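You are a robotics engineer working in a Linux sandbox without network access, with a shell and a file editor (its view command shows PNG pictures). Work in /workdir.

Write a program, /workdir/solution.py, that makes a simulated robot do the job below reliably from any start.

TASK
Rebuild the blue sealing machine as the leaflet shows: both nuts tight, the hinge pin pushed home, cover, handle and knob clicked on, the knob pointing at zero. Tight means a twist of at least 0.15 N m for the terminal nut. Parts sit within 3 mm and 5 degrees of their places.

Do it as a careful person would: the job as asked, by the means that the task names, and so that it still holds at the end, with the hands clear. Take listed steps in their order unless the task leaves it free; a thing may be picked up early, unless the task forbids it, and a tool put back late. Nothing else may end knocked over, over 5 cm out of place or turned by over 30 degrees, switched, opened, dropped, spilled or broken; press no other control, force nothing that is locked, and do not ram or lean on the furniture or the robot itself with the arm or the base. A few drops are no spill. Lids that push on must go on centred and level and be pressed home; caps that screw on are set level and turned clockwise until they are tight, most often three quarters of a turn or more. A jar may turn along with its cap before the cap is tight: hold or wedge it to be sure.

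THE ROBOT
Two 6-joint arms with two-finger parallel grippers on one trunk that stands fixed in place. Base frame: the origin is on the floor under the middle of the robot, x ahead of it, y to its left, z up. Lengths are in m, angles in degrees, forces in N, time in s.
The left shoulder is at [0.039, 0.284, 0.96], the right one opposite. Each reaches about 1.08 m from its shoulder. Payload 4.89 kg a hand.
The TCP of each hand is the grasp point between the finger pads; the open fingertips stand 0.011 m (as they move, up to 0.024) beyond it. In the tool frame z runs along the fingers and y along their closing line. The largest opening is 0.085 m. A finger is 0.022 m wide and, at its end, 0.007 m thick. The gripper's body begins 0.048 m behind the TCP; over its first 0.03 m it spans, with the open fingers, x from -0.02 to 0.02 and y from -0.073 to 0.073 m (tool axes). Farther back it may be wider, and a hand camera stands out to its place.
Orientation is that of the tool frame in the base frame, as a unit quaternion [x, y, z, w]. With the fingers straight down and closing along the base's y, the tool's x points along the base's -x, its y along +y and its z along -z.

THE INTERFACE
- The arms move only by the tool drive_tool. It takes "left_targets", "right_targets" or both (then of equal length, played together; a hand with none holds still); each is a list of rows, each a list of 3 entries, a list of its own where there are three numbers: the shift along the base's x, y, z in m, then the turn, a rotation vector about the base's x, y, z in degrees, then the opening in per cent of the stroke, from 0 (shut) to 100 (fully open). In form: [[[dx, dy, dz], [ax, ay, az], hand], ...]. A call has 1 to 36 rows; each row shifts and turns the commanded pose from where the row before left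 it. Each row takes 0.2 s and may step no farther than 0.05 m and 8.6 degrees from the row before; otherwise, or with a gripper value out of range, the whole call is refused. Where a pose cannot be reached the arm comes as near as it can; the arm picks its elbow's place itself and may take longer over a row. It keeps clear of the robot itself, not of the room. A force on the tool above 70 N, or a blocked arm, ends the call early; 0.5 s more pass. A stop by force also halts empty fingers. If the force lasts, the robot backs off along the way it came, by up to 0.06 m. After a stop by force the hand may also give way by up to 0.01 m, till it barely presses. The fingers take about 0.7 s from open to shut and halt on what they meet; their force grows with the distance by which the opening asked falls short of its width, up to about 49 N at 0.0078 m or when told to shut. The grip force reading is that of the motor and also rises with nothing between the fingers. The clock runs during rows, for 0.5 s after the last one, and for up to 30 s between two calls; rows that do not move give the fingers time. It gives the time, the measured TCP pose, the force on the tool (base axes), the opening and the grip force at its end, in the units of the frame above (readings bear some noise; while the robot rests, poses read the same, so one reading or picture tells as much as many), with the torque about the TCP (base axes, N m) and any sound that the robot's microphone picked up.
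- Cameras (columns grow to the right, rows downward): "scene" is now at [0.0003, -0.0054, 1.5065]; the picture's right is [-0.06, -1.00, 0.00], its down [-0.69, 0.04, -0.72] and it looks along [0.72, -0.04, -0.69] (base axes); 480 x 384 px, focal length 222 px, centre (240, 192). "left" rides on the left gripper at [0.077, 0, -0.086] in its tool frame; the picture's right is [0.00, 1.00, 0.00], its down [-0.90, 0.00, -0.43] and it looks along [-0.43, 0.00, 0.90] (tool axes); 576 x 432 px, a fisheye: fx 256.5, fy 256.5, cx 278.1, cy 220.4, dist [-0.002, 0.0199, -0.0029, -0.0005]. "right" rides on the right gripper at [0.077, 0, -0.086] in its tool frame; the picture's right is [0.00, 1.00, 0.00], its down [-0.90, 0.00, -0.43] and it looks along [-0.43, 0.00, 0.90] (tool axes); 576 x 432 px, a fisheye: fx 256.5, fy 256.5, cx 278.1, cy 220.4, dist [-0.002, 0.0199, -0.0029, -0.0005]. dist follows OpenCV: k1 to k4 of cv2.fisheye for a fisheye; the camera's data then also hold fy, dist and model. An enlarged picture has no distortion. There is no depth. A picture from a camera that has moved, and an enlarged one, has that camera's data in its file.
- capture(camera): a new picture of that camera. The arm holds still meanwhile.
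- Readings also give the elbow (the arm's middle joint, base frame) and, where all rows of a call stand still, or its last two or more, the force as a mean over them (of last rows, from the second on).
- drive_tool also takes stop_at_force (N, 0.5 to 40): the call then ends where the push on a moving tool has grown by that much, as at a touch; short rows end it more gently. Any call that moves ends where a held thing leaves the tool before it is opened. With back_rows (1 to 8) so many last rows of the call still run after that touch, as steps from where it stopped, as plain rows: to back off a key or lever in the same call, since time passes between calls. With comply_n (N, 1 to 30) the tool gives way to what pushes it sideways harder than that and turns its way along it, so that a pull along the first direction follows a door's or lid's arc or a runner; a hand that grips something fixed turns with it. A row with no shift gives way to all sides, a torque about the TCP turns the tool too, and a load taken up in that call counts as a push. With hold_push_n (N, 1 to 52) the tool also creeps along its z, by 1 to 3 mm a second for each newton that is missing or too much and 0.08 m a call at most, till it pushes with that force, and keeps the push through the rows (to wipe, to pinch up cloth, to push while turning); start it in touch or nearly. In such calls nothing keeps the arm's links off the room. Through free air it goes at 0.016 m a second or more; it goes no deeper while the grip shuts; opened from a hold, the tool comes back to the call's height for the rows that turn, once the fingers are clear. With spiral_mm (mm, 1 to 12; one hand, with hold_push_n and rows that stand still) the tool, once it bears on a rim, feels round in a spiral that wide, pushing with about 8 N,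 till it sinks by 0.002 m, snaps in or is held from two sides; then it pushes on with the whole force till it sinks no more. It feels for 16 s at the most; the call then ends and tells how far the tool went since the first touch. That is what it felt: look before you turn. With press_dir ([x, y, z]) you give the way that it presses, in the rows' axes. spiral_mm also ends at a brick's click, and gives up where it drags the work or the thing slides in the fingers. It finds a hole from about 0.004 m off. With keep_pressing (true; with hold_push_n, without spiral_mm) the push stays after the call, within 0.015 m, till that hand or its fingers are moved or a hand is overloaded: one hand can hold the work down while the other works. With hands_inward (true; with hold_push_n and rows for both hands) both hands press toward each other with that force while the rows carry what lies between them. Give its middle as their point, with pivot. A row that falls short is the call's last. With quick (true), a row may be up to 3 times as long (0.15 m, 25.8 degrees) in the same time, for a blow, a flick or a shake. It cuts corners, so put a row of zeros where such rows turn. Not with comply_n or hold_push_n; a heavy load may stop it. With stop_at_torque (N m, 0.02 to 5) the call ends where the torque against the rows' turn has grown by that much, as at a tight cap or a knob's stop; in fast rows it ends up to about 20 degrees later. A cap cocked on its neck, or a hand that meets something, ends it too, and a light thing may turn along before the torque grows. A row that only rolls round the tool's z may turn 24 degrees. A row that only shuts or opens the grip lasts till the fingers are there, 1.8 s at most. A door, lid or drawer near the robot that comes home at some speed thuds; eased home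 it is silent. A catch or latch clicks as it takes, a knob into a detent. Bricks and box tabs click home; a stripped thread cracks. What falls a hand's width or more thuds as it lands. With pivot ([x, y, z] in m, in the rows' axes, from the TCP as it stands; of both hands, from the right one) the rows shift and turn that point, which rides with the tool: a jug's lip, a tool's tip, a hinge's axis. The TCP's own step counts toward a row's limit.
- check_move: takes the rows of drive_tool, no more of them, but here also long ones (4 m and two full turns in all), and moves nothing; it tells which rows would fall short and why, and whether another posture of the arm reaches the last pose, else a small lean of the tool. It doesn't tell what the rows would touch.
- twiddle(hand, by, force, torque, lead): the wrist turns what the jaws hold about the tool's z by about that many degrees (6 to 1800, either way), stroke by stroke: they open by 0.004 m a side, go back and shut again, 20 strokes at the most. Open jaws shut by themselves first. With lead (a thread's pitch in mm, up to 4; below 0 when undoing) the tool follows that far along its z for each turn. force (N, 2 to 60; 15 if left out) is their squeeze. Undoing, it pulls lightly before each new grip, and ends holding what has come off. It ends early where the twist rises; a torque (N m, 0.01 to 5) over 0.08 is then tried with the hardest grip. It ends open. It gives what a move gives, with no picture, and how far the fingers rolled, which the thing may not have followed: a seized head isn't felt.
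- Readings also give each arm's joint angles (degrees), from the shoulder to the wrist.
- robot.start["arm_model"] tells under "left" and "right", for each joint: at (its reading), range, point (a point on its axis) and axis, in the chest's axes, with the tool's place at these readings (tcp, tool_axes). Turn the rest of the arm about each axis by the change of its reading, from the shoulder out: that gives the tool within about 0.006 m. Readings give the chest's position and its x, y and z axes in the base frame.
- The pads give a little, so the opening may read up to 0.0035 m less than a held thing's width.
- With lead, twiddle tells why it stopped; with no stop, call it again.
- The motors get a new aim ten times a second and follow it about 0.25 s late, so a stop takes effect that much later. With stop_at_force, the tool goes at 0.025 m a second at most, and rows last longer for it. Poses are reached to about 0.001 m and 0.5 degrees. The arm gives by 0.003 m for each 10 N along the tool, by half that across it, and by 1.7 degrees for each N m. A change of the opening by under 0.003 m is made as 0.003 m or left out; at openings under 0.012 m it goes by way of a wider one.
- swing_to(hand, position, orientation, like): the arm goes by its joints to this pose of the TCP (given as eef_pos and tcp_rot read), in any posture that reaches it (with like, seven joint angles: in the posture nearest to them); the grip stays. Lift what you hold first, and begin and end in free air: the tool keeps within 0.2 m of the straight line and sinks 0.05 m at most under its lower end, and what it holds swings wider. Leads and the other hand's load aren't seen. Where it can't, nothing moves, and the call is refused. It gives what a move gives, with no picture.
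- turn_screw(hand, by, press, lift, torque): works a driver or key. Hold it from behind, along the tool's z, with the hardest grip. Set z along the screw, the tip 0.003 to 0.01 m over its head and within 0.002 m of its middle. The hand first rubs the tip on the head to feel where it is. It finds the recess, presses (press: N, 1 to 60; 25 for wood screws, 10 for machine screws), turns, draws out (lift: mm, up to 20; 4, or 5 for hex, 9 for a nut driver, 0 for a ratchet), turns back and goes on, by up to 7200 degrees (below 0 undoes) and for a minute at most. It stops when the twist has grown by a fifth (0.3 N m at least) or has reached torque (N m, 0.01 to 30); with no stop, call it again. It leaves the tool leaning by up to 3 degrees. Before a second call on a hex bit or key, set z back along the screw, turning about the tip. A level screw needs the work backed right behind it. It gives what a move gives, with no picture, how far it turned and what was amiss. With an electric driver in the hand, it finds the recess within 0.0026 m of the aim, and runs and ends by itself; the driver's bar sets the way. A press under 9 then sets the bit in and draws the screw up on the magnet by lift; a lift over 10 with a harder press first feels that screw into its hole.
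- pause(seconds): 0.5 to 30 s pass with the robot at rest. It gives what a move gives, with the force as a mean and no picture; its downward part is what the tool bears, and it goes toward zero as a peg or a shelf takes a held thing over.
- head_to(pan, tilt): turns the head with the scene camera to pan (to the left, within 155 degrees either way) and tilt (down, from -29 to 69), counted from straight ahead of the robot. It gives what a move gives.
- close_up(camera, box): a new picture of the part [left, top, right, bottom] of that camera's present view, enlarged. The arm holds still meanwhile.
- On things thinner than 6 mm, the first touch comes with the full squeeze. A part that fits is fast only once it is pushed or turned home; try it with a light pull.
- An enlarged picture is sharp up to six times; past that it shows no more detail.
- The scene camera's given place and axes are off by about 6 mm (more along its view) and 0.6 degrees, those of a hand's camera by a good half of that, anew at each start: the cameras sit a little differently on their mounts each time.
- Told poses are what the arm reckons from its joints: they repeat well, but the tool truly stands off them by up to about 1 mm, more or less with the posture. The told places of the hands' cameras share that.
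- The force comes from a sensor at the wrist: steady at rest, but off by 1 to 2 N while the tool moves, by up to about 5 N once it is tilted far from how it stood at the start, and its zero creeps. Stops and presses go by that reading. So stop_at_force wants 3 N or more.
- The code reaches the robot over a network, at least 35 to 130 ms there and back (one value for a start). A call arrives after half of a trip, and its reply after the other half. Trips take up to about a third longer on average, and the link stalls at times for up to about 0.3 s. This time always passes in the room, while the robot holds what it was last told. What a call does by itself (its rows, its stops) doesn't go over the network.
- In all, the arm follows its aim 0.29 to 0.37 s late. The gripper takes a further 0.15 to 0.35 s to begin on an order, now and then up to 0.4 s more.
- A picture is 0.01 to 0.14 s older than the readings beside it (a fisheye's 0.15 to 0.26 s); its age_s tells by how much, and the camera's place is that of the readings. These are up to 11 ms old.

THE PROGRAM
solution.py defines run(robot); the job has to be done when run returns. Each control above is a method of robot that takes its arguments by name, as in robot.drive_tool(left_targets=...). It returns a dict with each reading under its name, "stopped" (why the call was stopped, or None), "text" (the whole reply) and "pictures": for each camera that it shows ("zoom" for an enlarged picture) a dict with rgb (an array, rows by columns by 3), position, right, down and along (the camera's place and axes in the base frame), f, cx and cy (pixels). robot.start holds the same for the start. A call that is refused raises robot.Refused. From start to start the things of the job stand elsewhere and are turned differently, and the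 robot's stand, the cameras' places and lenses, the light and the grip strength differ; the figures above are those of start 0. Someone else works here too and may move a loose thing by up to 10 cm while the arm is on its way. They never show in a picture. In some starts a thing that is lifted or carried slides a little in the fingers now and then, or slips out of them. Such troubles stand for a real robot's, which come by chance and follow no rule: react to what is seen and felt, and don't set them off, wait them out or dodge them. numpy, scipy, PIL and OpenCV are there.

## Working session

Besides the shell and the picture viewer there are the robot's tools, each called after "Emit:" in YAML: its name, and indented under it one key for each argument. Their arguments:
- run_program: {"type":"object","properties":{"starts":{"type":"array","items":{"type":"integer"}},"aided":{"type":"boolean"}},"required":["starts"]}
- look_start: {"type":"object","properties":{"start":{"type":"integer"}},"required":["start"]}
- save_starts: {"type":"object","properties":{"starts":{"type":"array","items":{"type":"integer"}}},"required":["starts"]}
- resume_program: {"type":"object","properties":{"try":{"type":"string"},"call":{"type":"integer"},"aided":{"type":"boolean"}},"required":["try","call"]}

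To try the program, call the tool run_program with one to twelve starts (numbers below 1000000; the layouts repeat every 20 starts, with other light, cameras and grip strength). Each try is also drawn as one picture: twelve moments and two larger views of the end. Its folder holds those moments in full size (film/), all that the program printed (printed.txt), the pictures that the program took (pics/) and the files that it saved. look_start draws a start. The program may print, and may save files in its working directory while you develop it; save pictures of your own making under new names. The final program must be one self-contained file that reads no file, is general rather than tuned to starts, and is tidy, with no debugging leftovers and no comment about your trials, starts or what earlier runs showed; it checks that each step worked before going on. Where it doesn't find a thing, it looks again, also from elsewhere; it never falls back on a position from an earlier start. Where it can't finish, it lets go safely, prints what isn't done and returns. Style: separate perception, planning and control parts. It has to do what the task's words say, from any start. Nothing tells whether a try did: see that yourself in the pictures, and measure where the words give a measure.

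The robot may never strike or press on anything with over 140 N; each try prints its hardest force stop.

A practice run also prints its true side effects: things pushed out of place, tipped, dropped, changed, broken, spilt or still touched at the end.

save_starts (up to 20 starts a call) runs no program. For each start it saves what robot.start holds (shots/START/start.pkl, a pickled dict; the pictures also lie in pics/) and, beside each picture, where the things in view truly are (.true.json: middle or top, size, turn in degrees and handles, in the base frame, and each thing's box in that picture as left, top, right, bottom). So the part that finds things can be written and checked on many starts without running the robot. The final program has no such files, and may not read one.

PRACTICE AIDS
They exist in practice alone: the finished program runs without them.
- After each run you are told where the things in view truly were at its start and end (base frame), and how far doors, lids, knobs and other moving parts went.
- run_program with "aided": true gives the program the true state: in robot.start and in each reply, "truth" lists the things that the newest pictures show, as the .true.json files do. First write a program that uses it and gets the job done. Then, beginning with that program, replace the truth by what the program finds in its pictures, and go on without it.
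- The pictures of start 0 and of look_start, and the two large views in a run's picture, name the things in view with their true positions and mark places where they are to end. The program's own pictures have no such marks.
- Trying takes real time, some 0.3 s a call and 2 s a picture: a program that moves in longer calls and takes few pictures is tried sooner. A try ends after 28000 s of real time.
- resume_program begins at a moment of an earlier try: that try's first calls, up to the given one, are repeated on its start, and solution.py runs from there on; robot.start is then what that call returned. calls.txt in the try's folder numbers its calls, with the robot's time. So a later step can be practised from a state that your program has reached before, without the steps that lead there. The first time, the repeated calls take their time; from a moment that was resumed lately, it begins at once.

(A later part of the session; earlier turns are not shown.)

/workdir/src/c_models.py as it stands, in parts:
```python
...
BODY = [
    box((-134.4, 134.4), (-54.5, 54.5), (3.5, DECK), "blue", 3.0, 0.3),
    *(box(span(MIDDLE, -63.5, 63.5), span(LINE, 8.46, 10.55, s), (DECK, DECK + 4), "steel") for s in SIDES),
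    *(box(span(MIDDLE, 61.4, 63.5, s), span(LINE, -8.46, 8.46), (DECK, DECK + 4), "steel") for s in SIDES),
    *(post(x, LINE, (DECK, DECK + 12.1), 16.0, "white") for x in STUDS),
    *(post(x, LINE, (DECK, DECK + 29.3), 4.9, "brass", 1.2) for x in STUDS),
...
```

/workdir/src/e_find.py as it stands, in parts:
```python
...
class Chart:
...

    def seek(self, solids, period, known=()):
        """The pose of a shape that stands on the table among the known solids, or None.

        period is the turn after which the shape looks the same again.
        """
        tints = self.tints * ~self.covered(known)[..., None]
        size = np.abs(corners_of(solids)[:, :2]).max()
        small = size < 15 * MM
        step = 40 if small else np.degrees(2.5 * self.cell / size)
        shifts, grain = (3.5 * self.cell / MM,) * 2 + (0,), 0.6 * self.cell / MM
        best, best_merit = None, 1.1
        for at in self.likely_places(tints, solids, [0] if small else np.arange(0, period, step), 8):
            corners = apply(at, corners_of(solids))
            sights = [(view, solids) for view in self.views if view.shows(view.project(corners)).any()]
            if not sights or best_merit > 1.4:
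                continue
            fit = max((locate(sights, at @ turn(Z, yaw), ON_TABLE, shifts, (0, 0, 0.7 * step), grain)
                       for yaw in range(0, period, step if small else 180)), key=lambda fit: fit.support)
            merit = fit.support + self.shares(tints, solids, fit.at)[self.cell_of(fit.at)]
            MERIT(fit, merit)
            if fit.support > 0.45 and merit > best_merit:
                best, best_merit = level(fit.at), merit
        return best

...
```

```bash
cd /workdir && cat src/f_eyes.py src/g_plan.py
```

```text
# ======================================================================
# Perception: the cameras
# ======================================================================

class Eyes:
    """Takes pictures, and knows how the cameras truly sit on their mounts."""

    def __init__(self, rig):
        self.rig = rig
        self.lenses = {name: View(picture) for name, picture in rig.reading["pictures"].items()}
        self.corrections = {name: pose() for name in self.lenses}
        self.mounts = {hand: inverse(rig.tool(hand)) @ self.lenses[hand].told for hand in HANDS}

    def pixels(self, name, points):
        """Where points lie in a camera's present view."""
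        lens = self.lenses[name]
        told = self.rig.tool(name) @ self.mounts[name] if name in HANDS else lens.told
        return project(told @ self.corrections[name], lens.focal, lens.centre, lens.lens, points)

    def view(self, name, picture):
        blinds = placed(gripper_blinds(self.rig.gap(name)), self.rig.tool(name)) if name in HANDS else []
        return View(picture, self.corrections[name], blinds)

    def wide(self, name):
        """A whole picture of a camera."""
        picture = self.rig.call("capture", camera=name)["pictures"][name]
        self.lenses[name] = View(picture)
        return self.view(name, picture)

    def enlarged(self, name, low, high):
        """An enlarged picture of the view between two pixels, as far as the view goes."""
        size = self.lenses[name].size
        low, high = np.clip(low, 0, size), np.clip(high, 0, size)
        half = np.maximum((high - low) / 2, size[1] / 12)
        middle = np.clip((low + high) / 2, half, size - half)
        corners = [int(round(value)) for value in np.r_[middle - half, middle + half]]
        return self.view(name, self.rig.call("close_up", camera=name, box=corners)["pictures"]["zoom"])

    def close(self, name, points):
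        """An enlarged picture that takes in the points."""
        pixels = self.pixels(name, points)
        return self.enlarged(name, pixels.min(0), pixels.max(0))

    def tiles(self, centre, radius):
        """Enlarged pictures from the head that cover the table round a point."""
        pixels = self.pixels("scene", [centre + apply(turn(Z, yaw), radius * X) for yaw in ALL_ROUND])
        low, high = (np.clip(corner, 0, self.lenses["scene"].size) for corner in (pixels.min(0), pixels.max(0)))
        step = (high - low) / (3, 2)
        return [self.enlarged("scene", low + step * (tile - 0.04), low + step * (tile + 1.04))
                for tile in grid(range(3), range(2))]

    def finger_sight(self, hand):
        """A picture of a hand's own pads, and their gap."""
        gap = self.rig.gap(hand)
        return self.close(hand, apply(self.rig.tool(hand), corners_of(finger_pads(gap), 12 * MM))), gap

    def calibrate(self, hand, shots):
        """Find from pictures of the pads where the hand's camera sits. Tells whether that worked."""
        tool = self.rig.tool(hand)

        def sights(at):
            return [(view.behind(placed(finger_links(gap), at)), finger_pads(gap)) for view, gap in shots]

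        rough = locate(sights(tool), tool, spread(5, 0.6), (11, 11, 11), grain=1.2, keep=5)
        fit = fit_shape(sights(rough.at), rough.at, spread(5, 0.6), (0.8, 0.4, 0.3), tool)
        if fit.support > 0.72:
            self.correct(hand, shots[-1][0], fit.at, tool)
        return fit.support > 0.72

    def correct(self, name, view, seen, known):
        """Move a camera on its mount, so that a thing which it saw at one pose lies at the known one."""
        self.corrections[name] = inverse(view.told) @ known @ inverse(seen) @ view.camera


# ======================================================================
# Planning: what the arms reach, how a part is held, and the ways between
# ======================================================================

PARKED = {"left": shift(0.34, 0.38, 1.10) @ FINGERS_DOWN, "right": shift(0.34, -0.38, 1.10) @ FINGERS_DOWN}
LEANS = (0, -10, 10, -20, 20, -30, 30, -40, 40)
SPARE_GAP = 16 * MM
LIFT = 40 * MM
HOVER = 10 * MM


def other(hand):
    return HANDS[1 - HANDS.index(hand)]


class Kinematics:
    """Closed-form postures of one arm, with the elbow up and the wrist as at the start."""

    def __init__(self, start, hand):
        model = start["arm_model"][hand]
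        points, axes = np.array(model["point"]) + start["chest position"], np.array(model["axis"])
        to_tcp = np.array(model["tcp"]) + start["chest position"] - points[5]
        self.base, self.side = points[0], -axes[0][2]
        self.upper, self.fore = (np.linalg.norm(np.cross(points[b] - points[a], axes[1])) for a, b in ((1, 3), (3, 4)))
        self.offset = (points[5] - self.base) @ axes[1]
        self.neck, self.hand = abs(to_tcp @ axes[5]), abs(to_tcp @ axes[6])
        self.limits = np.delete(np.array(model["range"]), 2, axis=0)

    def solve(self, tools):
        """The joint angles for tool poses (nan beyond reach), and points along the wrist and the forearm."""
        along = tools[:, :3, 2]
        wrist = tools[:, :3, 3] - self.hand * along - self.base
        radius = np.maximum(np.hypot(wrist[:, 0], wrist[:, 1]), 0.2)
        pan = np.arctan2(wrist[:, 1], wrist[:, 0]) - np.arcsin(self.offset / radius)
        ahead = np.c_[np.cos(pan), np.sin(pan), 0 * pan]
        across = np.cross(Z, ahead)
        neck = unit(np.cross(along, across))
        end = wrist - self.neck * neck
        out, up = (end * ahead).sum(1), end[:, 2]
        cosine = (out ** 2 + up ** 2 - self.upper ** 2 - self.fore ** 2) / (2 * self.upper * self.fore)
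        elbow = np.arccos(np.where(np.abs(cosine) < 1, cosine, np.nan))
        lift = np.arctan2(out, up) - np.arctan2(self.fore * np.sin(elbow), self.upper + self.fore * cosine)
        pitch = lift + elbow + np.pi / 2 - np.arctan2((neck * ahead).sum(1), neck[:, 2])
        swing = np.arccos(-self.side * (along * across).sum(1))
        roll = self.side * np.arctan2(-(tools[:, :3, 1] * neck).sum(1), -(tools[:, :3, 0] * neck).sum(1))
        middle = self.upper * (np.sin(lift)[:, None] * ahead + np.cos(lift)[:, None] * Z)
        bend = end - self.offset * across
        links = np.stack([wrist, end, bend, 0.75 * bend + 0.25 * middle, (bend + middle) / 2], 1) + self.base
        return np.degrees(np.c_[-self.side * pan, lift, elbow, pitch, swing, roll]), np.nan_to_num(links)

    def strain(self, angles):
        """How poor postures are: stretched or near a joint's end. It is infinite for those not to be taken."""
        room = np.minimum(angles - self.limits[:, 0], self.limits[:, 1] - angles).min(1)
        elbow = angles[:, 2]
        cost = (np.maximum(50 - elbow, 0) / 16) ** 2 + (np.maximum(25 - room, 0) / 15) ** 2
        return np.where((room > 5) & (elbow > 15) & (elbow < 150), cost, np.inf)


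def clearance(centres, radii, solids):
    """For each set of spheres, the least gap to the solids, counted up to 5 cm."""
    gaps = np.full(centres.shape[:2], 0.05)
    for solid in solids:
        near = np.linalg.norm(centres - solid.at[:3, 3], axis=-1) < np.linalg.norm(solid.half) + radii + 0.05
        if near.any():
            gaps[near] = np.minimum(gaps[near], solid.distance(centres[near]) - np.broadcast_to(radii, near.shape)[near])
    return gaps.min(1)


def spheres_at(tools, spheres):
    return spheres[:, :3] @ tools[:, :3, :3].transpose(0, 2, 1) + tools[:, None, :3, 3]


def lowered(solids):
    """Spheres of no size along the edges of the box round the solids."""
    corners = corners_of(solids)
    low, high = corners.min(0), corners.max(0)
    points = grid(*(np.linspace(a, b, int((b - a) / (15 * MM)) + 2) for a, b in zip(low, high)))
    return np.c_[points, np.zeros(len(points))]


@dataclass
class Hold:
    """A hand on a part. anchor lies between the pads, upright; it and the tool's pose are in the part's frame."""
    hand: str
    width: float
    anchor: np.ndarray
    tool: np.ndarray
    cost: float

    @classmethod
    def of(cls, hand, grip, yaw, place, lean):
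        corner = 5.3
        height = grip.floor + corner + 5.7 * abs(np.sin(np.radians(lean)))
        anchor = spot(*place, height) @ turn(Z, yaw)
        tool = anchor @ FINGERS_DOWN @ turn(Y, lean) @ shift(z=corner * MM - fingertip(grip.width * MM))
        cost = grip.cost + (lean / 20) ** 2 + np.linalg.norm(np.subtract(place, grip.spots[0])) / 30
        return cls(hand, grip.width * MM, anchor, tool, cost)

    @property
    def open_gap(self):
        return min(self.width + SPARE_GAP, FULL_GAP)


@dataclass
class Transfer:
    """A part taken with a hold from its pose, and brought to a pose on the table or, with none, to its seat."""
    hold: Hold
    source: np.ndarray
    alike: np.ndarray
    stage: np.ndarray = None


class Planner:
    """Chooses holds and ways that the arms can take without meeting anything."""

    def __init__(self, start, world):
        self.world = world
        self.arms = {hand: Kinematics(start, hand) for hand in HANDS}

    def surroundings(self, hand):
        """The solids that no task brings the hand near to."""
        idle = box((-120, 120), (-120, 120), (-330, 20), "black").placed(PARKED[other(hand)])
        return [idle] + ([] if self.world.leaflet is None else placed(LEAFLET + WALL, self.world.leaflet))

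    def costs(self, hand, tools, gap, but=None, care=1.0):
        """How poor each tool pose is; infinite where it is beyond reach or the hand would meet something."""
        world, arm = self.world, self.arms[hand]
        angles, links = arm.solve(tools)
        costs = arm.strain(angles)
        good = np.flatnonzero(np.isfinite(costs))
        spheres = hand_spheres(gap)
        centres, radii, afar = spheres_at(tools[good], spheres), spheres[:, 3], self.surroundings(hand)
        free = ((clearance(centres, radii, world.machine(but)) > 0)
                & (clearance(centres, radii, world.lying(but)) > 4 * MM * care)
                & (clearance(centres, radii, afar) > 12 * MM * care)
                & (clearance(links[good], 0.06, afar) > 20 * MM * care)
                & ((centres[..., 2] - radii).min(1) > world.table))
        costs[good] = np.where(free, costs[good] + self.risk(centres, radii), np.inf)
        return costs

    def risk(self, centres, radii):
        """The cost of coming near things that are not modelled: clutter, and whatever stands in line with the leaflet."""
        face = self.world.leaflet @ LEAFLET[0].at
        behind = np.maximum(((centres - face[:3, 3]) @ face[:3, 1] + radii).max(1), 0)
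        low = centres[..., 2] - radii < self.world.table + 55 * MM
        near = np.zeros(low.shape, bool)
        if len(self.world.clutter):
            near[low] = cKDTree(self.world.clutter[:, :2]).query(centres[low][:, :2])[0] < (low * radii)[low] + 6 * MM
        return behind / (60 * MM) + 2.0 * near.any(1)

    @staticmethod
    def holds(part, hand):
        return [Hold.of(hand, grip, yaw, place, lean) for grip in part.grips for yaw in grip.yaws
                for place in grip.spots for lean in LEANS if abs(lean) <= grip.lean]

    def rate(self, part, holds, stations, care):
        """For each hold of one hand: its least cost for the part to pass these poses, and the turn that gives it."""
        costs = np.zeros((len(holds), len(part.alike)))
        for width in {hold.width for hold in holds}:
            rows = [row for row, hold in enumerate(holds) if hold.width == width]
            tools = np.array([[alike @ holds[row].tool for alike in part.alike] for row in rows]).reshape(-1, 4, 4)
            worst = np.zeros(len(tools))
            for at, spare in stations:
                live = np.isfinite(worst)
                gap = min(width + spare, FULL_GAP)
                worst[live] = np.maximum(worst[live], self.costs(holds[0].hand, at @ tools[live], gap, part.name, care))
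            costs[rows] = worst.reshape(len(rows), -1)
        costs += [0 if alike[2, 2] > 0.999 else 0.05 * apart(pose(), alike)[1] for alike in part.alike]
        return costs.min(1), costs.argmin(1)

    def on_table(self, part, holds, at, care):
        return self.rate(part, holds, [(moved(at, rise * Z), SPARE_GAP) for rise in (0, LIFT / 2, LIFT)], care)

    def at_seat(self, part, holds, care):
        seat = self.world.body @ part.seat
        stations = [(seat, SPARE_GAP / 2), (moved(seat, LIFT * Z), SPARE_GAP)]
        stations += [(self.poised(part, seat, back), 0) for back in (0, part.depth * MM / 2, part.depth * MM + HOVER)]
        return self.rate(part, holds, stations, care)

    def poised(self, part, seat, back):
        """The part's pose on its way in, so far before the way's end."""
        return moved(seat @ part.poise, -back * (seat[:3, :3] @ part.way))

    def transfer(self, part, shunned=()):
        """The best next move for a loose part: to its seat, or to a place on the table from which that can be done."""
        source = self.world.loose[part.name]
        for care in (1.0, 0.25):
            options, ratings = [], {}
            for hand in HANDS:
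                holds = self.holds(part, hand)
                own = np.array([hold.cost + 3 * sum(hold.hand == bad.hand and np.allclose(hold.anchor, bad.anchor)
                                                    for bad in shunned) for hold in holds])
                (taking, first), (fitting, last) = self.on_table(part, holds, source, care), self.at_seat(part, holds, care)
                ratings[hand] = holds, own + taking, first, own + fitting
                best = np.argmin(own + taking + fitting)
                options.append(((own + taking + fitting)[best],
                                Transfer(holds[best], source @ part.alike[first[best]], part.alike[last[best]])))
            if min(cost for cost, _ in options) > 9 and not part.rest:
                options += self.stagings(part, source, ratings, care)
            cost, plan = min(options, key=lambda option: option[0])
            if np.isfinite(cost):
                return plan
        return None

    def stagings(self, part, source, ratings, care):
        """Moves of a part to free places on the table, each with the cost of both legs."""
        options = []
        yaws = [0] if len(part.alike) > 2 else range(0, 360 // len(part.alike), 30)
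        for stage in [pose(place) @ turn(Z, yaw) for place in self.free_places(part) for yaw in yaws]:
            if clearance(spheres_at(stage[None], lowered(part.solids)), 0.0, self.others(part))[0] < 15 * MM:
                continue
            there = {hand: self.on_table(part, ratings[hand][0], stage, care) for hand in HANDS}
            onward = min((there[hand][0] + ratings[hand][3]).min() for hand in HANDS)
            for hand, (holds, taking, first, _) in ratings.items():
                best = np.argmin(taking + there[hand][0])
                plan = Transfer(holds[best], source @ part.alike[first[best]], part.alike[there[hand][1][best]], stage)
                options.append((4 + taking[best] + there[hand][0][best] + onward, plan))
        return options

    def others(self, part):
        return self.world.standing() + self.world.lying(but=part.name)

    def free_places(self, part, count=4):
        """Bare places that are on the table for certain, as they lie between things that were found on it."""
        world = self.world
        rim = cv2.convexHull(np.array(world.trodden, np.float32)[:, :2])
        points = cells_round(world.body[:3, 3], 0.45, 15 * MM).reshape(-1, 3)
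        points = points[[cv2.pointPolygonTest(rim, (float(x), float(y)), False) > 0 for x, y, _ in points]]
        room = clearance(points[:, None] + 8 * MM * Z, 0.0, self.others(part))
        if len(world.clutter):
            room = np.minimum(room, cKDTree(world.clutter[:, :2]).query(points[:, :2])[0])
        stretch = np.max([np.linalg.norm(points - arm.base, axis=1) for arm in self.arms.values()], axis=0)
        places = []
        for point in points[np.argsort(stretch - 8 * room)]:
            if len(places) < count and all(np.linalg.norm(point - place) > 50 * MM for place in places):
                places.append(point)
        return places

    def stroke(self, nut):
        """The hold for tightening a nut that sits on its stud, and the widest turn that it can make."""
        seat, step, options = self.world.body @ nut.seat, 15, []
        for hold in (hold for hand in HANDS for hold in self.holds(nut, hand)):
            tools = np.array([seat @ turn(Z, -yaw) @ hold.tool for yaw in ALL_ROUND])
            costs = np.maximum(self.costs(hold.hand, tools, hold.width + SPARE_GAP / 2, nut.name),
                               self.costs(hold.hand, moved(tools, LIFT * Z), hold.open_gap, nut.name))
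            rolls = self.arms[hold.hand].solve(tools)[0][:, 5]
            for first, count in itertools.product(range(len(tools)), range(3, 9)):
                run = (first + np.arange(count + 1)) % len(tools)
                if np.abs(np.diff(rolls[run])).max() < 90:
                    options.append((hold.cost + costs[run].max() + 16 / count, first, count, hold))
        cost, first, count, hold = min(options, key=lambda option: option[0], default=(np.inf, 0, 0, None))
        start = turn(Z, -first * step)
        return (replace(hold, anchor=start @ hold.anchor, tool=start @ hold.tool), count * step) if cost < np.inf else None

    def best_pose(self, tools, gap, hands=HANDS):
        """The hand and the tool pose that are best among these, or None."""
        costs = np.array([self.costs(hand, np.array(tools), gap) + (np.degrees(np.arccos(
            np.clip([-tool[2, 2] for tool in tools], -1, 1))) / 20) ** 2 for hand in hands])
        hand, tool = np.unravel_index(costs.argmin(), costs.shape)
        return (hands[hand], tools[tool]) if np.isfinite(costs.min()) else None

    def overlook(self, point, heights):
        """A hand and a pose from which its camera looks down on a point."""
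        tools = [pose(point + height * Z) @ turn(Z, yaw) @ FINGERS_DOWN @ turn(Y, lean) @ shift(x=-0.05)
                 for height in heights for yaw in range(0, 360, 30) for lean in (0, -15, 15, 30)]
        return self.best_pose(tools, FULL_GAP)

    def route(self, hand, start, goal, gap, load=(), but=None):
        """Poses from start to goal: up, across and down again, as low as there is room. load is what the tool holds."""
        world, arm = self.world, self.arms[hand]
        spheres = np.concatenate([hand_spheres(gap)] + ([lowered(load)] if load else []))
        solids = self.surroundings(hand) + (world.machine(but) + world.lying(but) if world.leaflet is not None else [])
        floor = world.table if world.body is not None else 0.0
        for margin, height, inward, extra in itertools.product(
                (15 * MM, 5 * MM), np.arange(0.05, 0.4, 0.025), (0, 0.1, 0.2), (0, -360, 360)):
            first, last = (moved(at, max(floor + height - at[2, 3], 0) * Z) for at in (start, goal))
            across = swung(first, last, inward, extra)
            if across is None:
                continue
            tools = np.array(straight(start, first) + across + straight(last, goal))
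            angles, links = arm.solve(tools)
            room = np.minimum(angles - arm.limits[:, 0], arm.limits[:, 1] - angles)
            if not (room.min() > 1 and angles[:, 2].min() > 8 and np.abs(np.diff(angles, axis=0)).max() < 40):
                continue
            centres = spheres_at(np.array([first] + across), spheres)
            if (min(clearance(centres, spheres[:, 3], solids).min(), clearance(links, 0.06, solids).min()) > margin
                    and (centres[..., 2] - spheres[:, 3]).min() > floor + 2 * margin):
                return straight(start, first, 30 * MM) + [first] + across[2::3] + [last] + straight(last, goal, 30 * MM)
        return None


def straight(start, goal, stride=12 * MM):
    """The poses along a straight move, without its start."""
    distance, angle = apart(start, goal)
    count = int(max(distance / stride, angle / 8)) + 1
    return [between(start, goal, (k + 1) / count) for k in range(count)]


def swung(start, goal, inward, extra):
    """Fine poses from start to goal, bowed toward the robot by inward, with extra degrees of turn; None if too long."""
    tilts, yaws = [], []
    for at in (start, goal):
        axis = np.cross(-Z, at[:3, 2])
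        tilts.append(unit(axis) * np.arctan2(np.linalg.norm(axis), -at[2, 2]))
        yaws.append(heading(nudge(np.r_[0, 0, 0, -tilts[-1]]) @ at @ FINGERS_DOWN))
    spin, line = wrap(yaws[1] - yaws[0]) + extra, goal[:3, 3] - start[:3, 3]
    if abs(spin) > 360:
        return None
    bow = -inward * unit((start[:3, 3] + line / 2) * (X + Y))
    turning = abs(spin) + np.degrees(np.linalg.norm(tilts[1] - tilts[0]))
    count = 3 * (int(max((np.linalg.norm(line) + 4 * inward) / (40 * MM), turning / 8)) + 1)
    return [nudge(np.r_[start[:3, 3] + share * line + 4 * share * (1 - share) * bow, tilts[0] + share * (tilts[1] - tilts[0])])
            @ turn(Z, yaws[0] + share * spin) @ FINGERS_DOWN for share in np.arange(1, count + 1) / count]
```

```bash
cd /workdir && cat src/h_control.py dev/common.py dev/t13.py dev/e6.py dev/x.py
```

```text
# ======================================================================
# Control: the robot's readings and its plain moves
# ======================================================================

class Rig:
    """The robot with its latest readings."""

    def __init__(self, robot):
        self.robot = robot
        self.reading = robot.start
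        self.openings = dict.fromkeys(HANDS, 100.0)
        self.zeros = dict.fromkeys(HANDS, np.zeros(3))
        self.sounds = []

    def call(self, control, **arguments):
        reply = getattr(self.robot, control)(**arguments)
        self.reading = {**self.reading, **reply}
        if reply.get("heard"):
            self.sounds.append(str(reply["heard"]))
        return reply

    def tool(self, hand):
        return pose(self.reading[hand + "_eef_pos"], Rotation.from_quat(self.reading[hand + "_tcp_rot"]).as_matrix())

    def gap(self, hand):
        return self.reading[hand + "_finger_gap"]

    def rest(self, seconds=0.5):
        self.call("pause", seconds=seconds)

    def tare(self, hand):
        """Take the force that the resting tool feels now as none, and forget what was heard."""
        self.rest()
        self.zeros[hand] = np.array(self.reading[hand + "_mean force"])
        self.sounds = []

    def force(self, hand):
        return np.array(self.reading[hand + "_force"]) - self.zeros[hand]

    def snapped(self):
        return any("snap" in sound for sound in self.sounds)

    def play(self, hand, path, **options):
        """Go through the poses, a row each. Tells why the robot stopped early, if it did."""
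        rows, last = [], self.tool(hand)
        for at in path:
            roll = Rotation.from_matrix(at[:3, :3] @ last[:3, :3].T).as_rotvec(degrees=True)
            rows.append([(at[:3, 3] - last[:3, 3]).tolist(), roll.tolist(), self.openings[hand]])
            last = at
        for first in range(0, len(rows), 36):
            stopped = self.call("drive_tool", **{hand + "_targets": rows[first:first + 36]}, **options)["stopped"]
            if stopped:
                return stopped
        return None

    def line(self, hand, goal, stride=30 * MM, **options):
        """Go straight to a pose."""
        start = self.tool(hand)
        distance, angle = apart(start, goal)
        count = int(max(distance / stride, angle / 8)) + 1
        return self.play(hand, [between(start, goal, (k + 1) / count) for k in range(count)], **options)

    def align(self, hand, goal, way, probes, within=0.25 * MM):
        """Come to rest at a pose, so that the probes (tool frame) are in line along the way.

        The joints stick, so each try swings out a little and comes back.
        """
        self.line(hand, goal)
        for attempt in range(10):
            here = self.tool(hand)
            miss = apply(here, probes) - apply(goal, probes)
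            if np.linalg.norm(np.cross(miss, way), axis=1).max() < within * (1 + attempt / 8):
                break
            aim = between(here, goal, 0.6)
            aside = turn(way, 137 * attempt)[:3, :3] @ unit(np.cross(way, X + Y + Z))
            out = moved(aim @ turn(Z, 1.5 * (-1) ** attempt), (2.5 * aside - 4 * way) * MM)
            self.play(hand, [out, moved(aim, -3 * MM * way), aim])
        print('      align',attempt,miss[0]*1000)

    def set_gap(self, hand, gap):
        self.openings[hand] = float(np.clip(100 * gap / FULL_GAP, 0, 100))
        self.play(hand, [self.tool(hand)] * 3)

    def press(self, hand, way, force, travel, twist=np.inf):
        """Push along a way in small steps, yielding to the sides.

        It ends at the force, at the travel, at a snap, or where the torque has grown by twist.
        """
        start, slack = self.tool(hand)[:3, 3], np.array(self.reading[hand + "_torque"])
        for _ in range(80):
            felt = self.force(hand)
            push, gone = -felt @ way, (self.tool(hand)[:3, 3] - start) @ way
            strain = np.linalg.norm(self.reading[hand + "_torque"] - slack)
            if self.snapped() or push > force or gone > travel or strain > twist:
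                break
            aside = felt + push * way
            aside *= np.clip(1 - 1.0 / max(np.linalg.norm(aside), 1e-6), 0, 1)
            step = way * np.clip((force - push) * 0.5, 1.0, 2.0) + np.clip(aside * 0.2, -1, 1)
            self.play(hand, [moved(self.tool(hand), step * MM)])
            TRACE(self, hand)


import pickle,sys,glob,json,time,os
for f in sorted(glob.glob('/workdir/src/*.py')): exec(compile(open(f).read(),f,'exec'))
np.set_printoptions(suppress=True,precision=2,linewidth=200)
def overlay(view,solids,at,sc=1,im=None,col=(255,0,0)):
    if im is None: im=cv2.resize(view.rgb,None,fx=sc,fy=sc,interpolation=cv2.INTER_CUBIC)
    e,px,n=seen_outline(view,solids,at,5)
    for p,w in zip(px,e.weights):
        if np.abs(p).max()<5000: cv2.circle(im,tuple(np.round(((p+.5)*sc-.5)*16).astype(int)),12,col if w>=.5 else (255,255,0),-1,cv2.LINE_AA,4)
    return im
def show(ims,cols,name='/tmp/m.png',sc=1):
    H=max(i.shape[0] for i in ims);W=max(i.shape[1] for i in ims)
    M=np.zeros(((len(ims)+cols-1)//cols*H,cols*W,3),np.uint8)
    for k,i in enumerate(ims): M[k//cols*H:k//cols*H+i.shape[0],k%cols*W:k%cols*W+i.shape[1]]=i
    if sc!=1: M=cv2.resize(M,None,fx=sc,fy=sc,interpolation=cv2.INTER_AREA)
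    cv2.imwrite(name,M[...,::-1])
def loadpic(f):
    p=json.load(open(f[:-4]+'.json')); p['rgb']=cv2.imread(f)[...,::-1].copy(); return p
def tip_of(gap): return 0.011+np.sqrt(0.0575**2-(0.037-(0.0853-gap)/2)**2)-0.044
def rough_blinds(gap):
    g=gap*500; t=tip_of(gap)*1000; out=[box((-30,30),(-45,45),(-120,-48),'black')]
    for s in (-1,1):
        out+=[box((-12,12),sorted((s*(g-1),s*(g+9))),(t-40,t+1),'black'),box((-14,14),sorted((s*(g+3),s*(g+18))),(t-50,t-14),'black'),box((-20,20),sorted((s*(g-3),s*(g+32))),(-70,t-38),'black')]
    return out
def logtool(l): return pose(l['pos'],Rotation.from_quat(l['quat']).as_matrix())
def bundle(groups,model,P,B,mount,free,reaches,mount_sig=(5,.6),view_sig=(.3,.03),B_sig=(20,3),psig=3,blinds=rough_blinds,verbose=True):
    """groups: list of lists of log entries sharing a pose. P dict of params (mm); mount: hand->4x4 camera-frame correction"""
    P=dict(P); P0=dict(P); names=list(free); nP=len(names); G=len(groups)
    dv=[np.eye(4) for g in groups]; mount=dict(mount); B0=B.copy(); m0=dict(mount)
    views=[[View(l['pic'],None,placed(blinds(l['gap']),logtool(l))) for l in g] for g in groups]
    for reach in reaches:
        S=model(P); Sd=[model({**P,n:P[n]+.01}) for n in names]
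        N=nP+6+12+6*G; H=np.zeros((N,N)); r=np.zeros(N); st=[]
        for gi,g in enumerate(groups):
            h=g[0]['hand']; hi=HANDS.index(h)
            for v in views[gi]:
                v.camera=v.told@mount[h]@dv[gi]
                m=match_edges(v,S,B,reach)
                if len(m.points)<5: continue
                e=m.errors(B); J=np.zeros((len(e),N)); JB=m.slopes(B); J[:,nP:nP+6]=JB
                cam=v.camera.copy()
                for k in range(6):
                    v.camera=cam@nudge(np.eye(6)[k]*1e-5); d=(m.errors(B)-e)/1e-5
                    J[:,nP+6+6*hi+k]=d; J[:,nP+18+6*gi+k]=d
                v.camera=cam; pts=m.points.copy()
                for k in range(nP):
                    q=pts.copy()
                    for o in np.unique(m.owners):
                        a,b=S[o],Sd[k][o]; w=m.owners==o
                        q[w]=apply(b.at,apply(inverse(a.at),pts[w])/a.half*b.half)
                    m.points=q; J[:,k]=(m.errors(B)-e)/.01
                m.points=pts
                sc=max(.6*reach/v.pixel_size(B[:3,3]),1.2)
                w=m.weights*np.maximum(1-(e/1.6/sc)**2,0)**2
                st.append((w.sum(),m.worth.sum(),(w*e*e).sum())); w=w/(4*sc*sc)
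                H+=J.T@(J*w[:,None]); r-=J.T@(e*w)
        def prior(i,info,cur):
            n=len(cur); H[i:i+n,i:i+n]+=info; r[i:i+n]-=info@cur
        if nP: prior(0,np.eye(nP)/psig**2,np.array([P[n]-P0[n] for n in names]))
        prior(nP,spread(*B_sig),step_of(inverse(B0)@B))
        for hi,h in enumerate(HANDS): prior(nP+6+6*hi,spread(*mount_sig),step_of(inverse(m0[h])@mount[h]))
        for gi in range(G): prior(nP+18+6*gi,spread(*view_sig),step_of(dv[gi]))
        x=np.linalg.solve(H,r)
        for k,n in enumerate(names): P[n]+=x[k]
        B=B@nudge(x[nP:nP+6])
        for hi,h in enumerate(HANDS): mount[h]=mount[h]@nudge(x[nP+6+6*hi:][:6])
        for gi in range(G): dv[gi]=dv[gi]@nudge(x[nP+18+6*gi:][:6])
    st=np.sum(st,0); sd=np.sqrt(np.diag(np.linalg.inv(H)))
    if verbose:
        print('support %.2f rms %.2f px'%(st[0]/st[1],np.sqrt(st[2]/st[0])))
        print(' '.join('%s=%.2f(%.2f)'%(n,P[n],sd[k]) for k,n in enumerate(names)))
    return P,B,mount,dv,views
U=np.r_[[1000]*3,[57.3]*3]
import glob,pickle,json,sys,time
for f in ['a_geometry','b_solids','c_models','d_fit','e_find']: exec(compile(open('/workdir/src/%s.py'%f).read(),f,'exec'))
np.set_printoptions(suppress=True,precision=2,linewidth=200)
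N={'knob':'knob','bar':'bar','cover':'cover','handle':'handle','arm':'pressing','first nut':'nut','second nut':'nut','strip':'heating','pin':'hinge pin'}
ims=[]; MM_=[]
def MERIT(f,m): MM_.append((m,f.support))
for s in map(int,sys.argv[1:]):
    L=pickle.load(open('/workdir/runs/008_start%d/log.pkl'%s,'rb')); t0=time.time()
    full=View(L['full']); W=World()
    B=Chart([full],np.array([.75,0,.73]),.5,.007).seek(BODY,360); vs=[View(p) for p in L['scene']]
    B=fit_body(vs[:1],B)
    W.body=level(B.at); b=L['T']['sealing machine body']; off=W.body[:3,3]-[*b['centre'][:2],.73]
    W.leaflet=find_leaflet([full]+vs,W.body); t1=time.time()
    out='%d body %.2f %s %.0f'%(s,B.support,(off*1000).round(),wrap(heading(W.body)-b['yaw']))
    l=L['T'].get('leaflet')
    if l: out+=' leaf %s %.0f'%(((apply(W.leaflet,[0,.0965,0])-off-l['centre'])[:2]*1000).round(),wrap(heading(W.leaflet)-l['yaw']))
    C=Chart([v.behind(W.standing()) for v in vs],W.body[:3,3],.55)
    for n,p in sorted(PARTS.items(),key=lambda q:-np.ptp(corners_of(q[1].solids),axis=0).max()):
        MM_.clear(); ok=W.find(p,C); MM_.sort(reverse=True); q='/'.join('%.0f'%(m*10) for m,_ in MM_[:2])
        if ok:
            A=W.loose[n]; t=min((t for k,t in L['T'].items() if N[n] in k),key=lambda t:np.linalg.norm(A[:2,3]-t['centre'][:2]))
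            out+=' | %s %.0f %.0f'%(n[:4],np.linalg.norm(A[:2,3]-off[:2]-t['centre'][:2])*1000,0 if 'nut' in n else wrap(2*(heading(A)-t['yaw']))/2 if len(p.alike)==2 else wrap(heading(A)-t['yaw']))+' '+q
        else: out+=' | %s NONE '%n+q
    print(out,'t %.0f %.0f'%(t1-t0,time.time()-t1),flush=True)
    im=np.clip(128+100*np.dstack([C.tints[...,0]+C.tints[...,1],C.tints[...,0],C.tints[...,0]+C.tints[...,2]]),0,255).astype(np.uint8)
    for p in C.clutter(W.lying()): im[tuple(((p-C.cells[0,0])[:2]/C.cell).round().astype(int))]=(255,0,255)
    ims.append(im[::-1,::-1])
cv2.imwrite('/tmp/m%s.png'%sys.argv[1],np.hstack(ims)[...,::-1])
def run(robot):
    x=X_(robot); log=dict(cal=[],scene=[])
    for h,s in (('left',1),('right',-1)):
        x.go(h,[0.36,0.40*s,1.10],DOWN)
    for op in (100,65):
        x.last=robot.drive_tool(left_targets=[[[0,0,0],[0,0,0],op]]*4,right_targets=[[[0,0,0],[0,0,0],op]]*4)
        x.last=r=robot.pause(seconds=0.6)
        for h in HANDS:
            w=125 if op==100 else 95
            o=robot.close_up(camera=h,box=[278-w,230,278+w,350])
            log['cal'].append(dict(hand=h,pic=o['pictures']['zoom'],pos=r[h+'_eef_pos'],quat=r[h+'_tcp_rot'],gap=r[h+'_finger_gap']))
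    o=robot.capture(camera='scene'); log['full']=o['pictures']['scene']; v=View(o['pictures']['scene'])
    T={t['name']:t for t in robot.start['truth']}
    b=T['sealing machine body']; B=shift(b['centre'][0],b['centre'][1],0.73)@turn(Z,b['yaw'])
    if B[:3,1]@B[:3,3]<0: B=B@turn(Z,180)
    for k in (0,-1,1):
        P=apply(B,[[k*0.3+a,c,0] for a in (-.19,.19) for c in (-.27,.24)]); px=v.project(P)
        lo,hi=np.maximum(px.min(0),0),np.minimum(px.max(0),v.size)
        o=robot.close_up(camera='scene',box=[int(lo[0]),int(lo[1]),int(hi[0]),int(hi[1])]); log['scene'].append(o['pictures']['zoom']); 
        for t in o['truth']: T[t['name']+('%.3f'%t['centre'][0] if 'nut' in t['name'] else '')]=t
    log['T']=T
    pickle.dump(log,open('log.pkl','wb'))
import pickle,os
np.set_printoptions(suppress=True,precision=2,linewidth=200)
U=np.r_[[1000]*3,[57.3]*3]
def overlay(view,solids,at,im=None,col=(255,0,0)):
    if im is None: im=view.rgb.copy()
    e,px,n=seen_outline(view,solids,at,6)
    for p,w in zip(px,e.weights):
        if np.abs(p).max()<5000: cv2.circle(im,tuple(np.round(p*16).astype(int)),12,col if w>=.5 else (255,255,0),-1,cv2.LINE_AA,4)
    return im
def save(name,view,*items):
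    im=None
    for k,(s,at) in enumerate(items): im=overlay(view,s,at,im,[(255,0,0),(0,255,0),(0,255,255)][k%3])
    cv2.imwrite(name+'.png',(view.rgb if im is None else im)[...,::-1])
def say(rig,h,tag,ref=None):
    r=rig.reading; T=rig.tool(h)
    p=(T[:3,3] if ref is None else apply(inverse(ref),T[:3,3]))*1000
    extra={k:v for k,v in r.items() if 'sound' in k or 'hear' in k}
    txt=[l for l in r['text'].split('\n') if not any(l.startswith(a) for a in('left_','right_','time','chest','head','truth',' ','left joints','right joints','stopped in'))]
    print('%s t=%.0f p=%s F=%s M=%s gap=%.1f gf=%.0f stop=%s %s'%(tag,r['time'],p,np.array(r[h+'_force']),np.array(r[h+'_torque']),rig.gap(h)*1000,r[h+'_grasp_force'],(r['stopped'] or '')[:60],' | '.join(txt)[:330]))
def truth_poses(robot):
    out={}
    for t in json.load(open('/workdir/shots/%d/pics/000_scene.true.json'%START))['things']:
        k=t['name'].split()[-1]
        if 'rest' in k: k=t['name']
        if k in out: k+='2'
        out[k]=shift(t['centre'][0],t['centre'][1],t['foot_top_z'][0])@turn(Z,t['yaw'])
    return out
import json
START=int(os.getcwd().split('start')[-1].split('_')[0])%20 if 'start' in os.getcwd() else 0
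def down(yaw,lean=0): return turn(Z,yaw)@FINGERS_DOWN@turn(Y,lean)
def over(rig,h,goal,z=0.90):
    T=rig.tool(h); a=T.copy(); a[2,3]=max(z,T[2,3]); b=goal.copy(); b[2,3]=max(z,goal[2,3])
    for g in (a,b,goal):
        if apart(rig.tool(h),g)[0]>.001 or g is goal:
            s=rig.line(h,g)
            if s: print('STOP',s)
def boot(robot):
    rig=Rig(robot); eyes=Eyes(rig)
    for h,s in (('left',1),('right',-1)): rig.line(h,shift(0.36,0.40*s,1.10)@FINGERS_DOWN)
    for h in HANDS:
        shots=[]
        for g in (FULL_GAP,.055):
            rig.set_gap(h,g); rig.rest(); shots.append(eyes.finger_sight(h))
        print(eyes.calibrate(h,shots),step_of(eyes.corrections[h])*U)
    return rig,eyes
def keep(rig,eyes,W,tag):
    pickle.dump((rig.openings,eyes.corrections,eyes.mounts,{k:dict(rgb=v.rgb,position=v.told[:3,3],right=v.told[:3,0],down=v.told[:3,1],along=v.told[:3,2],f=v.focal,cx=v.centre[0],cy=v.centre[1],dist=v.lens,model='fisheye' if v.lens is not None else None) for k,v in eyes.lenses.items()},{k:v for k,v in W.items() if k!='on'}),open('/tmp/state_%d_%s.pkl'%(START,tag),'wb'))
def restore(robot,tag):
    op,cor,mo,le,W=pickle.load(open('/tmp/state_%d_%s.pkl'%(START,tag),'rb'))
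    rig=Rig(robot); rig.openings=op; rig.reading={**rig.reading,'pictures':le}
    eyes=Eyes(rig); rig.rest(); eyes.corrections=cor; eyes.mounts=mo
    return rig,eyes,W
FLAT=lambda d,a: spread((d,d,1.0),(0.15,0.15,a))
def lookfit(rig,eyes,h,solids,at,belief,name,others=(),margin=0.012,reaches=(3,1.5,.7,.4),wide=False):
    v=eyes.wide(h) if wide else eyes.close(h,apply(at,corners_of(solids,margin)))
    v=v.behind(v.blinds+list(others))
    f=fit_shape([(v,solids)],at,belief,reaches)
    print(name,'d',step_of(inverse(at)@f.at)*U,'sup %.2f n %d'%(f.support,f.count))
    save(name,v,(solids,f.at)); return f.at
REF=[np.eye(4),np.eye(4)]
def TRACE(rig,h):
    f=lambda v,p:' '.join('%.*f'%(p,x) for x in v)
    print('    ',f(step_of(inverse(REF[0])@rig.tool(h)@REF[1])*U,1),'F',f(rig.force(h),0),'M',f(rig.reading[h+'_torque'],2),*rig.sounds)
LOG=[]
def shots(rig,eyes,h,regions,wide=False):
    vs=[]
    for r in ([None] if wide else [])+list(regions):
        vs.append(eyes.wide(h) if r is None else eyes.close(h,r))
        LOG.append(dict(pic=rig.reading['pictures'][h if r is None else 'zoom'],cor=eyes.corrections[h],T=rig.tool(h),gap=rig.gap(h),hand=h))
    return vs
def fitv(vs,solids,at,belief,name,others=(),rng=((3,3,3),)):
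    vs=[v.behind(v.blinds+list(others)) for v in vs]
    f=locate([(v,solids) for v in vs],at,belief,*rng)
    print(name,'d',step_of(inverse(at)@f.at)*U,'sup %.2f n %d'%(f.support,f.count))
    for k,v in enumerate(vs): save('%s%s'%(name,'abcd'[k]),v,(solids,f.at))
    for l in LOG[-len(vs):]: l.setdefault('fits',{})[name]=f.at
    return f.at
def fetch(rig,eyes,W,h,key,part,yaw,floor,width,spot=(0,0),squeeze=0.0,others=(),up=0.04):
    P=W[key]; G=lambda P:P@shift(spot[0]*MM,spot[1]*MM,floor*MM+fingertip(width*MM))@down(yaw)
    print('== fetch',key,'cam side',G(P)[:3,0])
    rig.set_gap(h,min(FULL_GAP,width*MM+0.025))
    over(rig,h,moved(G(P),Z*up)); rig.rest()
    P=fitv(shots(rig,eyes,h,[apply(P,corners_of(part.solids,.012))]),part.solids,P,spread((3,3,2),(.2,.2,2)),key+'_0',others)
    g=G(P); rig.line(h,moved(g,Z*0.012)); s=rig.line(h,g,stop_at_force=5)
    rig.set_gap(h,squeeze); say(rig,h,'shut',P); inhand=inverse(rig.tool(h))@P
    rig.line(h,moved(rig.tool(h),Z*0.03)); rig.rest()
    return inhand
def hover(rig,eyes,W,h,key,part,inhand,seat_,entry,probes,way=-Z,z=0.89):
    B=W['body']; G=lambda d:B@pose(-way*d)@seat_@inverse(inhand)
    if z: over(rig,h,G(entry+0.008),z)
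    else: rig.line(h,G(entry+0.008))
    rig.rest(); P=rig.tool(h)@inhand; probes=np.array(probes)*MM
    vs=shots(rig,eyes,h,[apply(P,p+grid(*[(-.025,.025)]*3)) for p in probes],True)
    P=fitv(vs,placed(part.solids,inhand),rig.tool(h),spread((2,.4,2),(.15,3,.4)),key+'_2',rng=((3,0,3),(0,2,0)))@inhand
    inhand=inverse(rig.tool(h))@P
    B=W['body']=fitv(vs,BODY,B,spread(2,.15),key+'_3',placed(part.solids,P)+W.get('on',[]))
    REF[:]=[B@seat_,inhand]
    rig.align(h,G(entry+0.003),B[:3,:3]@way,apply(inhand,probes)); rig.tare(h); TRACE(rig,h)
    W['inhand']=inhand; W['ref']=list(REF)
    return G
def release(rig,h,width,more=0.008,up=0.05):
    rig.set_gap(h,width*MM+more); rig.line(h,moved(rig.tool(h),Z*up)); rig.rest()
def check(rig,eyes,W,h,key,solids):
    S=REF[0]; vs=shots(rig,eyes,h,[apply(S,corners_of(solids,.02))],True)
    B=fitv(vs,BODY,W['body'],spread(2,.15),key+'_5',placed(solids,S)+W.get('on',[]))
    S=B@inverse(W['body'])@S; W['body']=B
    P=fitv(vs,solids,S,spread(3,2),key+'_4',placed(BODY,B)+W.get('on',[]))
    W['on']=W.get('on',[])+placed(solids,P); pickle.dump(LOG,open('log.pkl','wb'))
```

View /workdir/start0/pics/000_scene.png

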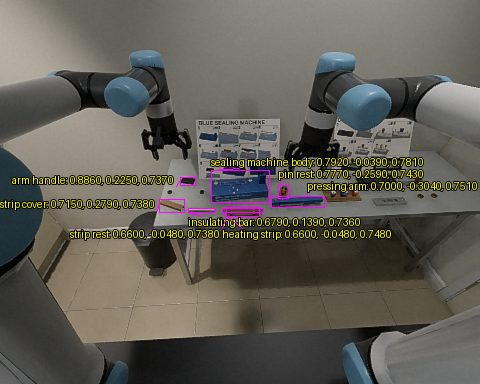

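```bash
cd /workdir && python3 - <<'E'
import re
s=open('src/e_find.py').read()
s=s.replace('''    def seek(self, solids, period, known=()):
        """The pose of a shape that stands on the table among the known solids, or None.

        period is the turn after which the shape looks the same again.
        """''','''    def seek(self, solids, period, known=(), least=1.25):
        """The pose of a shape that stands on the table among the known solids, or None.

        period is the turn after which the shape looks the same again, and least the merit that a find needs.
        """''').replace("best, best_merit = None, 1.1","best, best_merit = None, least")
open('src/e_find.py','w').write(s)
s=open('dev/t13.py').read()
s=s.replace(".seek(BODY,360); vs",".seek(BODY,360,least=0.0); print('body merits',np.array(MM_).round(2).tolist()); MM_.clear(); vs")
open('dev/t13.py','w').write(s)
E
(OMP_NUM_THREADS=1 python3 dev/t13.py 0 1 2 3 4 > /tmp/a.txt 2>&1 & OMP_NUM_THREADS=1 python3 dev/t13.py 5 6 7 8 9 > /tmp/b.txt 2>&1; wait); cat /tmp/a.txt /tmp/b.txt
```

```text
body merits [[1.39, 0.67], [0.71, 0.52], [0.92, 0.49], [0.79, 0.47], [0.53, 0.5], [0.71, 0.54], [0.54, 0.52], [0.66, 0.55]]
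0 body 0.82 [  5. -12.   3.] -1 | arm 3 -1 16 | stri 1 -1 16 | bar 3 -1 17 | cove 5 -1 18 | hand 6 0 17 | pin 2 -1 16 | knob 4 -0 17 | firs 4 0 17 | seco 7 0 17 t 8 15
body merits [[1.75, 0.88], [1.2, 0.66], [0.72, 0.51], [0.7, 0.48], [0.58, 0.52], [0.65, 0.46], [0.65, 0.56], [0.68, 0.52], [0.55, 0.43]]
1 body 0.80 [ -7.   3. -10.] 1 | arm 1 -0 17 | stri 1 0 15 | bar NONE 12/10 | cove 0 -1 19 | hand 3 0 17 | pin 1 -0 16 | knob 0 4 17 | firs 0 0 17 | seco 0 0 18 t 8 16
body merits [[1.75, 0.93], [1.0, 0.59], [0.64, 0.59], [0.63, 0.52], [0.62, 0.53], [0.43, 0.34], [0.68, 0.56], [0.52, 0.36], [0.33, 0.27]]
2 body 0.82 [-3.  8. -2.] 0 leaf [32. -8.] -0 | arm 2 0 18 | stri 0 0 16 | bar 0 0 18 | cove 1 0 19 | hand 1 0 17 | pin 1 0 18 | knob 1 -7 15 | firs 0 0 18 | seco 1 0 18 t 8 14
body merits [[1.77, 0.92], [1.19, 0.56], [0.8, 0.58], [0.64, 0.47], [0.71, 0.5], [0.47, 0.48], [0.7, 0.49], [0.61, 0.42], [0.24, 0.22]]
3 body 0.81 [-7. -6.  0.] 1 | arm 4 1 17 | stri 1 1 16 | bar 3 0 18 | cove 4 0 18 | hand 7 0 16 | pin 5 -0 16 | knob 4 5 16 | firs 2 0 17 | seco 6 0 18 t 7 15
body merits [[1.78, 0.92], [1.23, 0.64], [1.0, 0.47], [0.65, 0.52], [0.53, 0.41], [0.7, 0.55], [0.81, 0.53], [0.77, 0.52], [0.55, 0.37]]
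4 body 0.81 [  9.   3. -10.] 0 | arm 1 1 18 | stri 2 0 16 | bar 3 0 18 | cove 2 0 18 | hand 2 1 16 | pin 1 -0 16 | knob 1 -1 14 | firs 1 0 18 | seco 1 0 18 t 8 13
body merits [[1.34, 0.59], [0.55, 0.56], [0.53, 0.59], [0.79, 0.57], [0.58, 0.51], [0.66, 0.44], [0.5, 0.41], [0.67, 0.59]]
5 body 0.81 [  1.   7. -13.] -0 | arm 1 -1 18 | stri 0 0 16 | bar 1 0 13/9 | cove 1 0 19 | hand 1 -1 18 | pin 1 -1 16 | knob 1 -7 16 | firs 1 0 18 | seco 1 0 18 t 7 16
body merits [[1.81, 0.94], [1.43, 0.62]]
6 body 0.81 [ 0. -1.  0.] -1 leaf [ 5. -1.] -1 | arm 1 -0 16 | stri 1 -1 16 | bar 1 0 17 | cove 1 -1 19 | hand 1 1 16 | pin 3 -1 14 | knob 2 -27 14/6 | firs 1 0 18 | seco 1 0 18 t 4 26
body merits [[1.79, 0.9], [1.36, 0.66], [0.74, 0.47], [0.81, 0.47], [0.66, 0.52], [0.66, 0.53], [0.6, 0.49], [0.62, 0.49], [0.47, 0.46]]
7 body 0.82 [-7. -1. -7.] -0 | arm 1 -0 16 | stri 1 -0 15 | bar 2 -1 19 | cove 4 -0 17 | hand 2 -1 18 | pin 2 -1 15 | knob 5 10 16 | firs 2 0 17 | seco 2 0 18 t 8 14
body merits [[1.78, 0.91], [1.37, 0.62], [0.91, 0.58], [0.87, 0.59], [0.83, 0.51], [0.82, 0.52], [0.68, 0.46], [0.75, 0.54], [0.69, 0.48]]
8 body 0.82 [ 6.  3. -6.] 0 leaf [ 4. -0.] -1 | arm 1 -0 17 | stri 1 -0 15 | bar 1 -0 18 | cove 1 0 18 | hand 2 -0 17 | pin 2 -0 16 | knob 1 -29 16 | firs 1 0 18 | seco 1 0 18 t 7 15
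body merits [[1.78, 0.91], [1.37, 0.62], [0.68, 0.37], [0.76, 0.55], [0.83, 0.47], [0.69, 0.58], [0.83, 0.52], [0.82, 0.55], [0.58, 0.37]]
9 body 0.79 [ 3.  5. -2.] 1 leaf [1. 2.] 1 | arm 5 1 18 | stri 2 1 16 | bar 4 0 18 | cove 5 1 19 | hand 6 2 17 | pin 4 0 13/5 | knob 3 -10 17 | firs 4 0 18 | seco 4 0 18 t 7 19
```

```bash
cd /workdir && python3 - <<'E'
import pickle,cv2,numpy as np
L=pickle.load(open('runs/008_start1/log.pkl','rb'))
ims=[p['rgb'] for p in L['scene']]
print([i.shape for i in ims], L['T']['insulating bar'])
H=max(i.shape[0] for i in ims)
M=np.hstack([np.pad(i,((0,H-i.shape[0]),(0,0),(0,0))) for i in ims])
c=cv2.imread('/tmp/m0.png')[:,315:630,::-1]
c=cv2.resize(c,None,fx=2,fy=2,interpolation=cv2.INTER_NEAREST)
O=np.zeros((M.shape[0]+c.shape[0],max(M.shape[1],c.shape[1]),3),np.uint8); O[:M.shape[0],:M.shape[1]]=M; O[M.shape[0]:,:c.shape[1]]=c
cv2.imwrite('/tmp/m.png',O[...,::-1])
E
```

```text
[(384, 480, 3), (384, 480, 3), (384, 480, 3)] {'name': 'insulating bar', 'centre': [0.614, 0.182, 0.736], 'size': [0.12, 0.014, 0.012], 'yaw': -96.0, 'tilt': 0, 'foot_top_z': [0.73, 0.742]}
```

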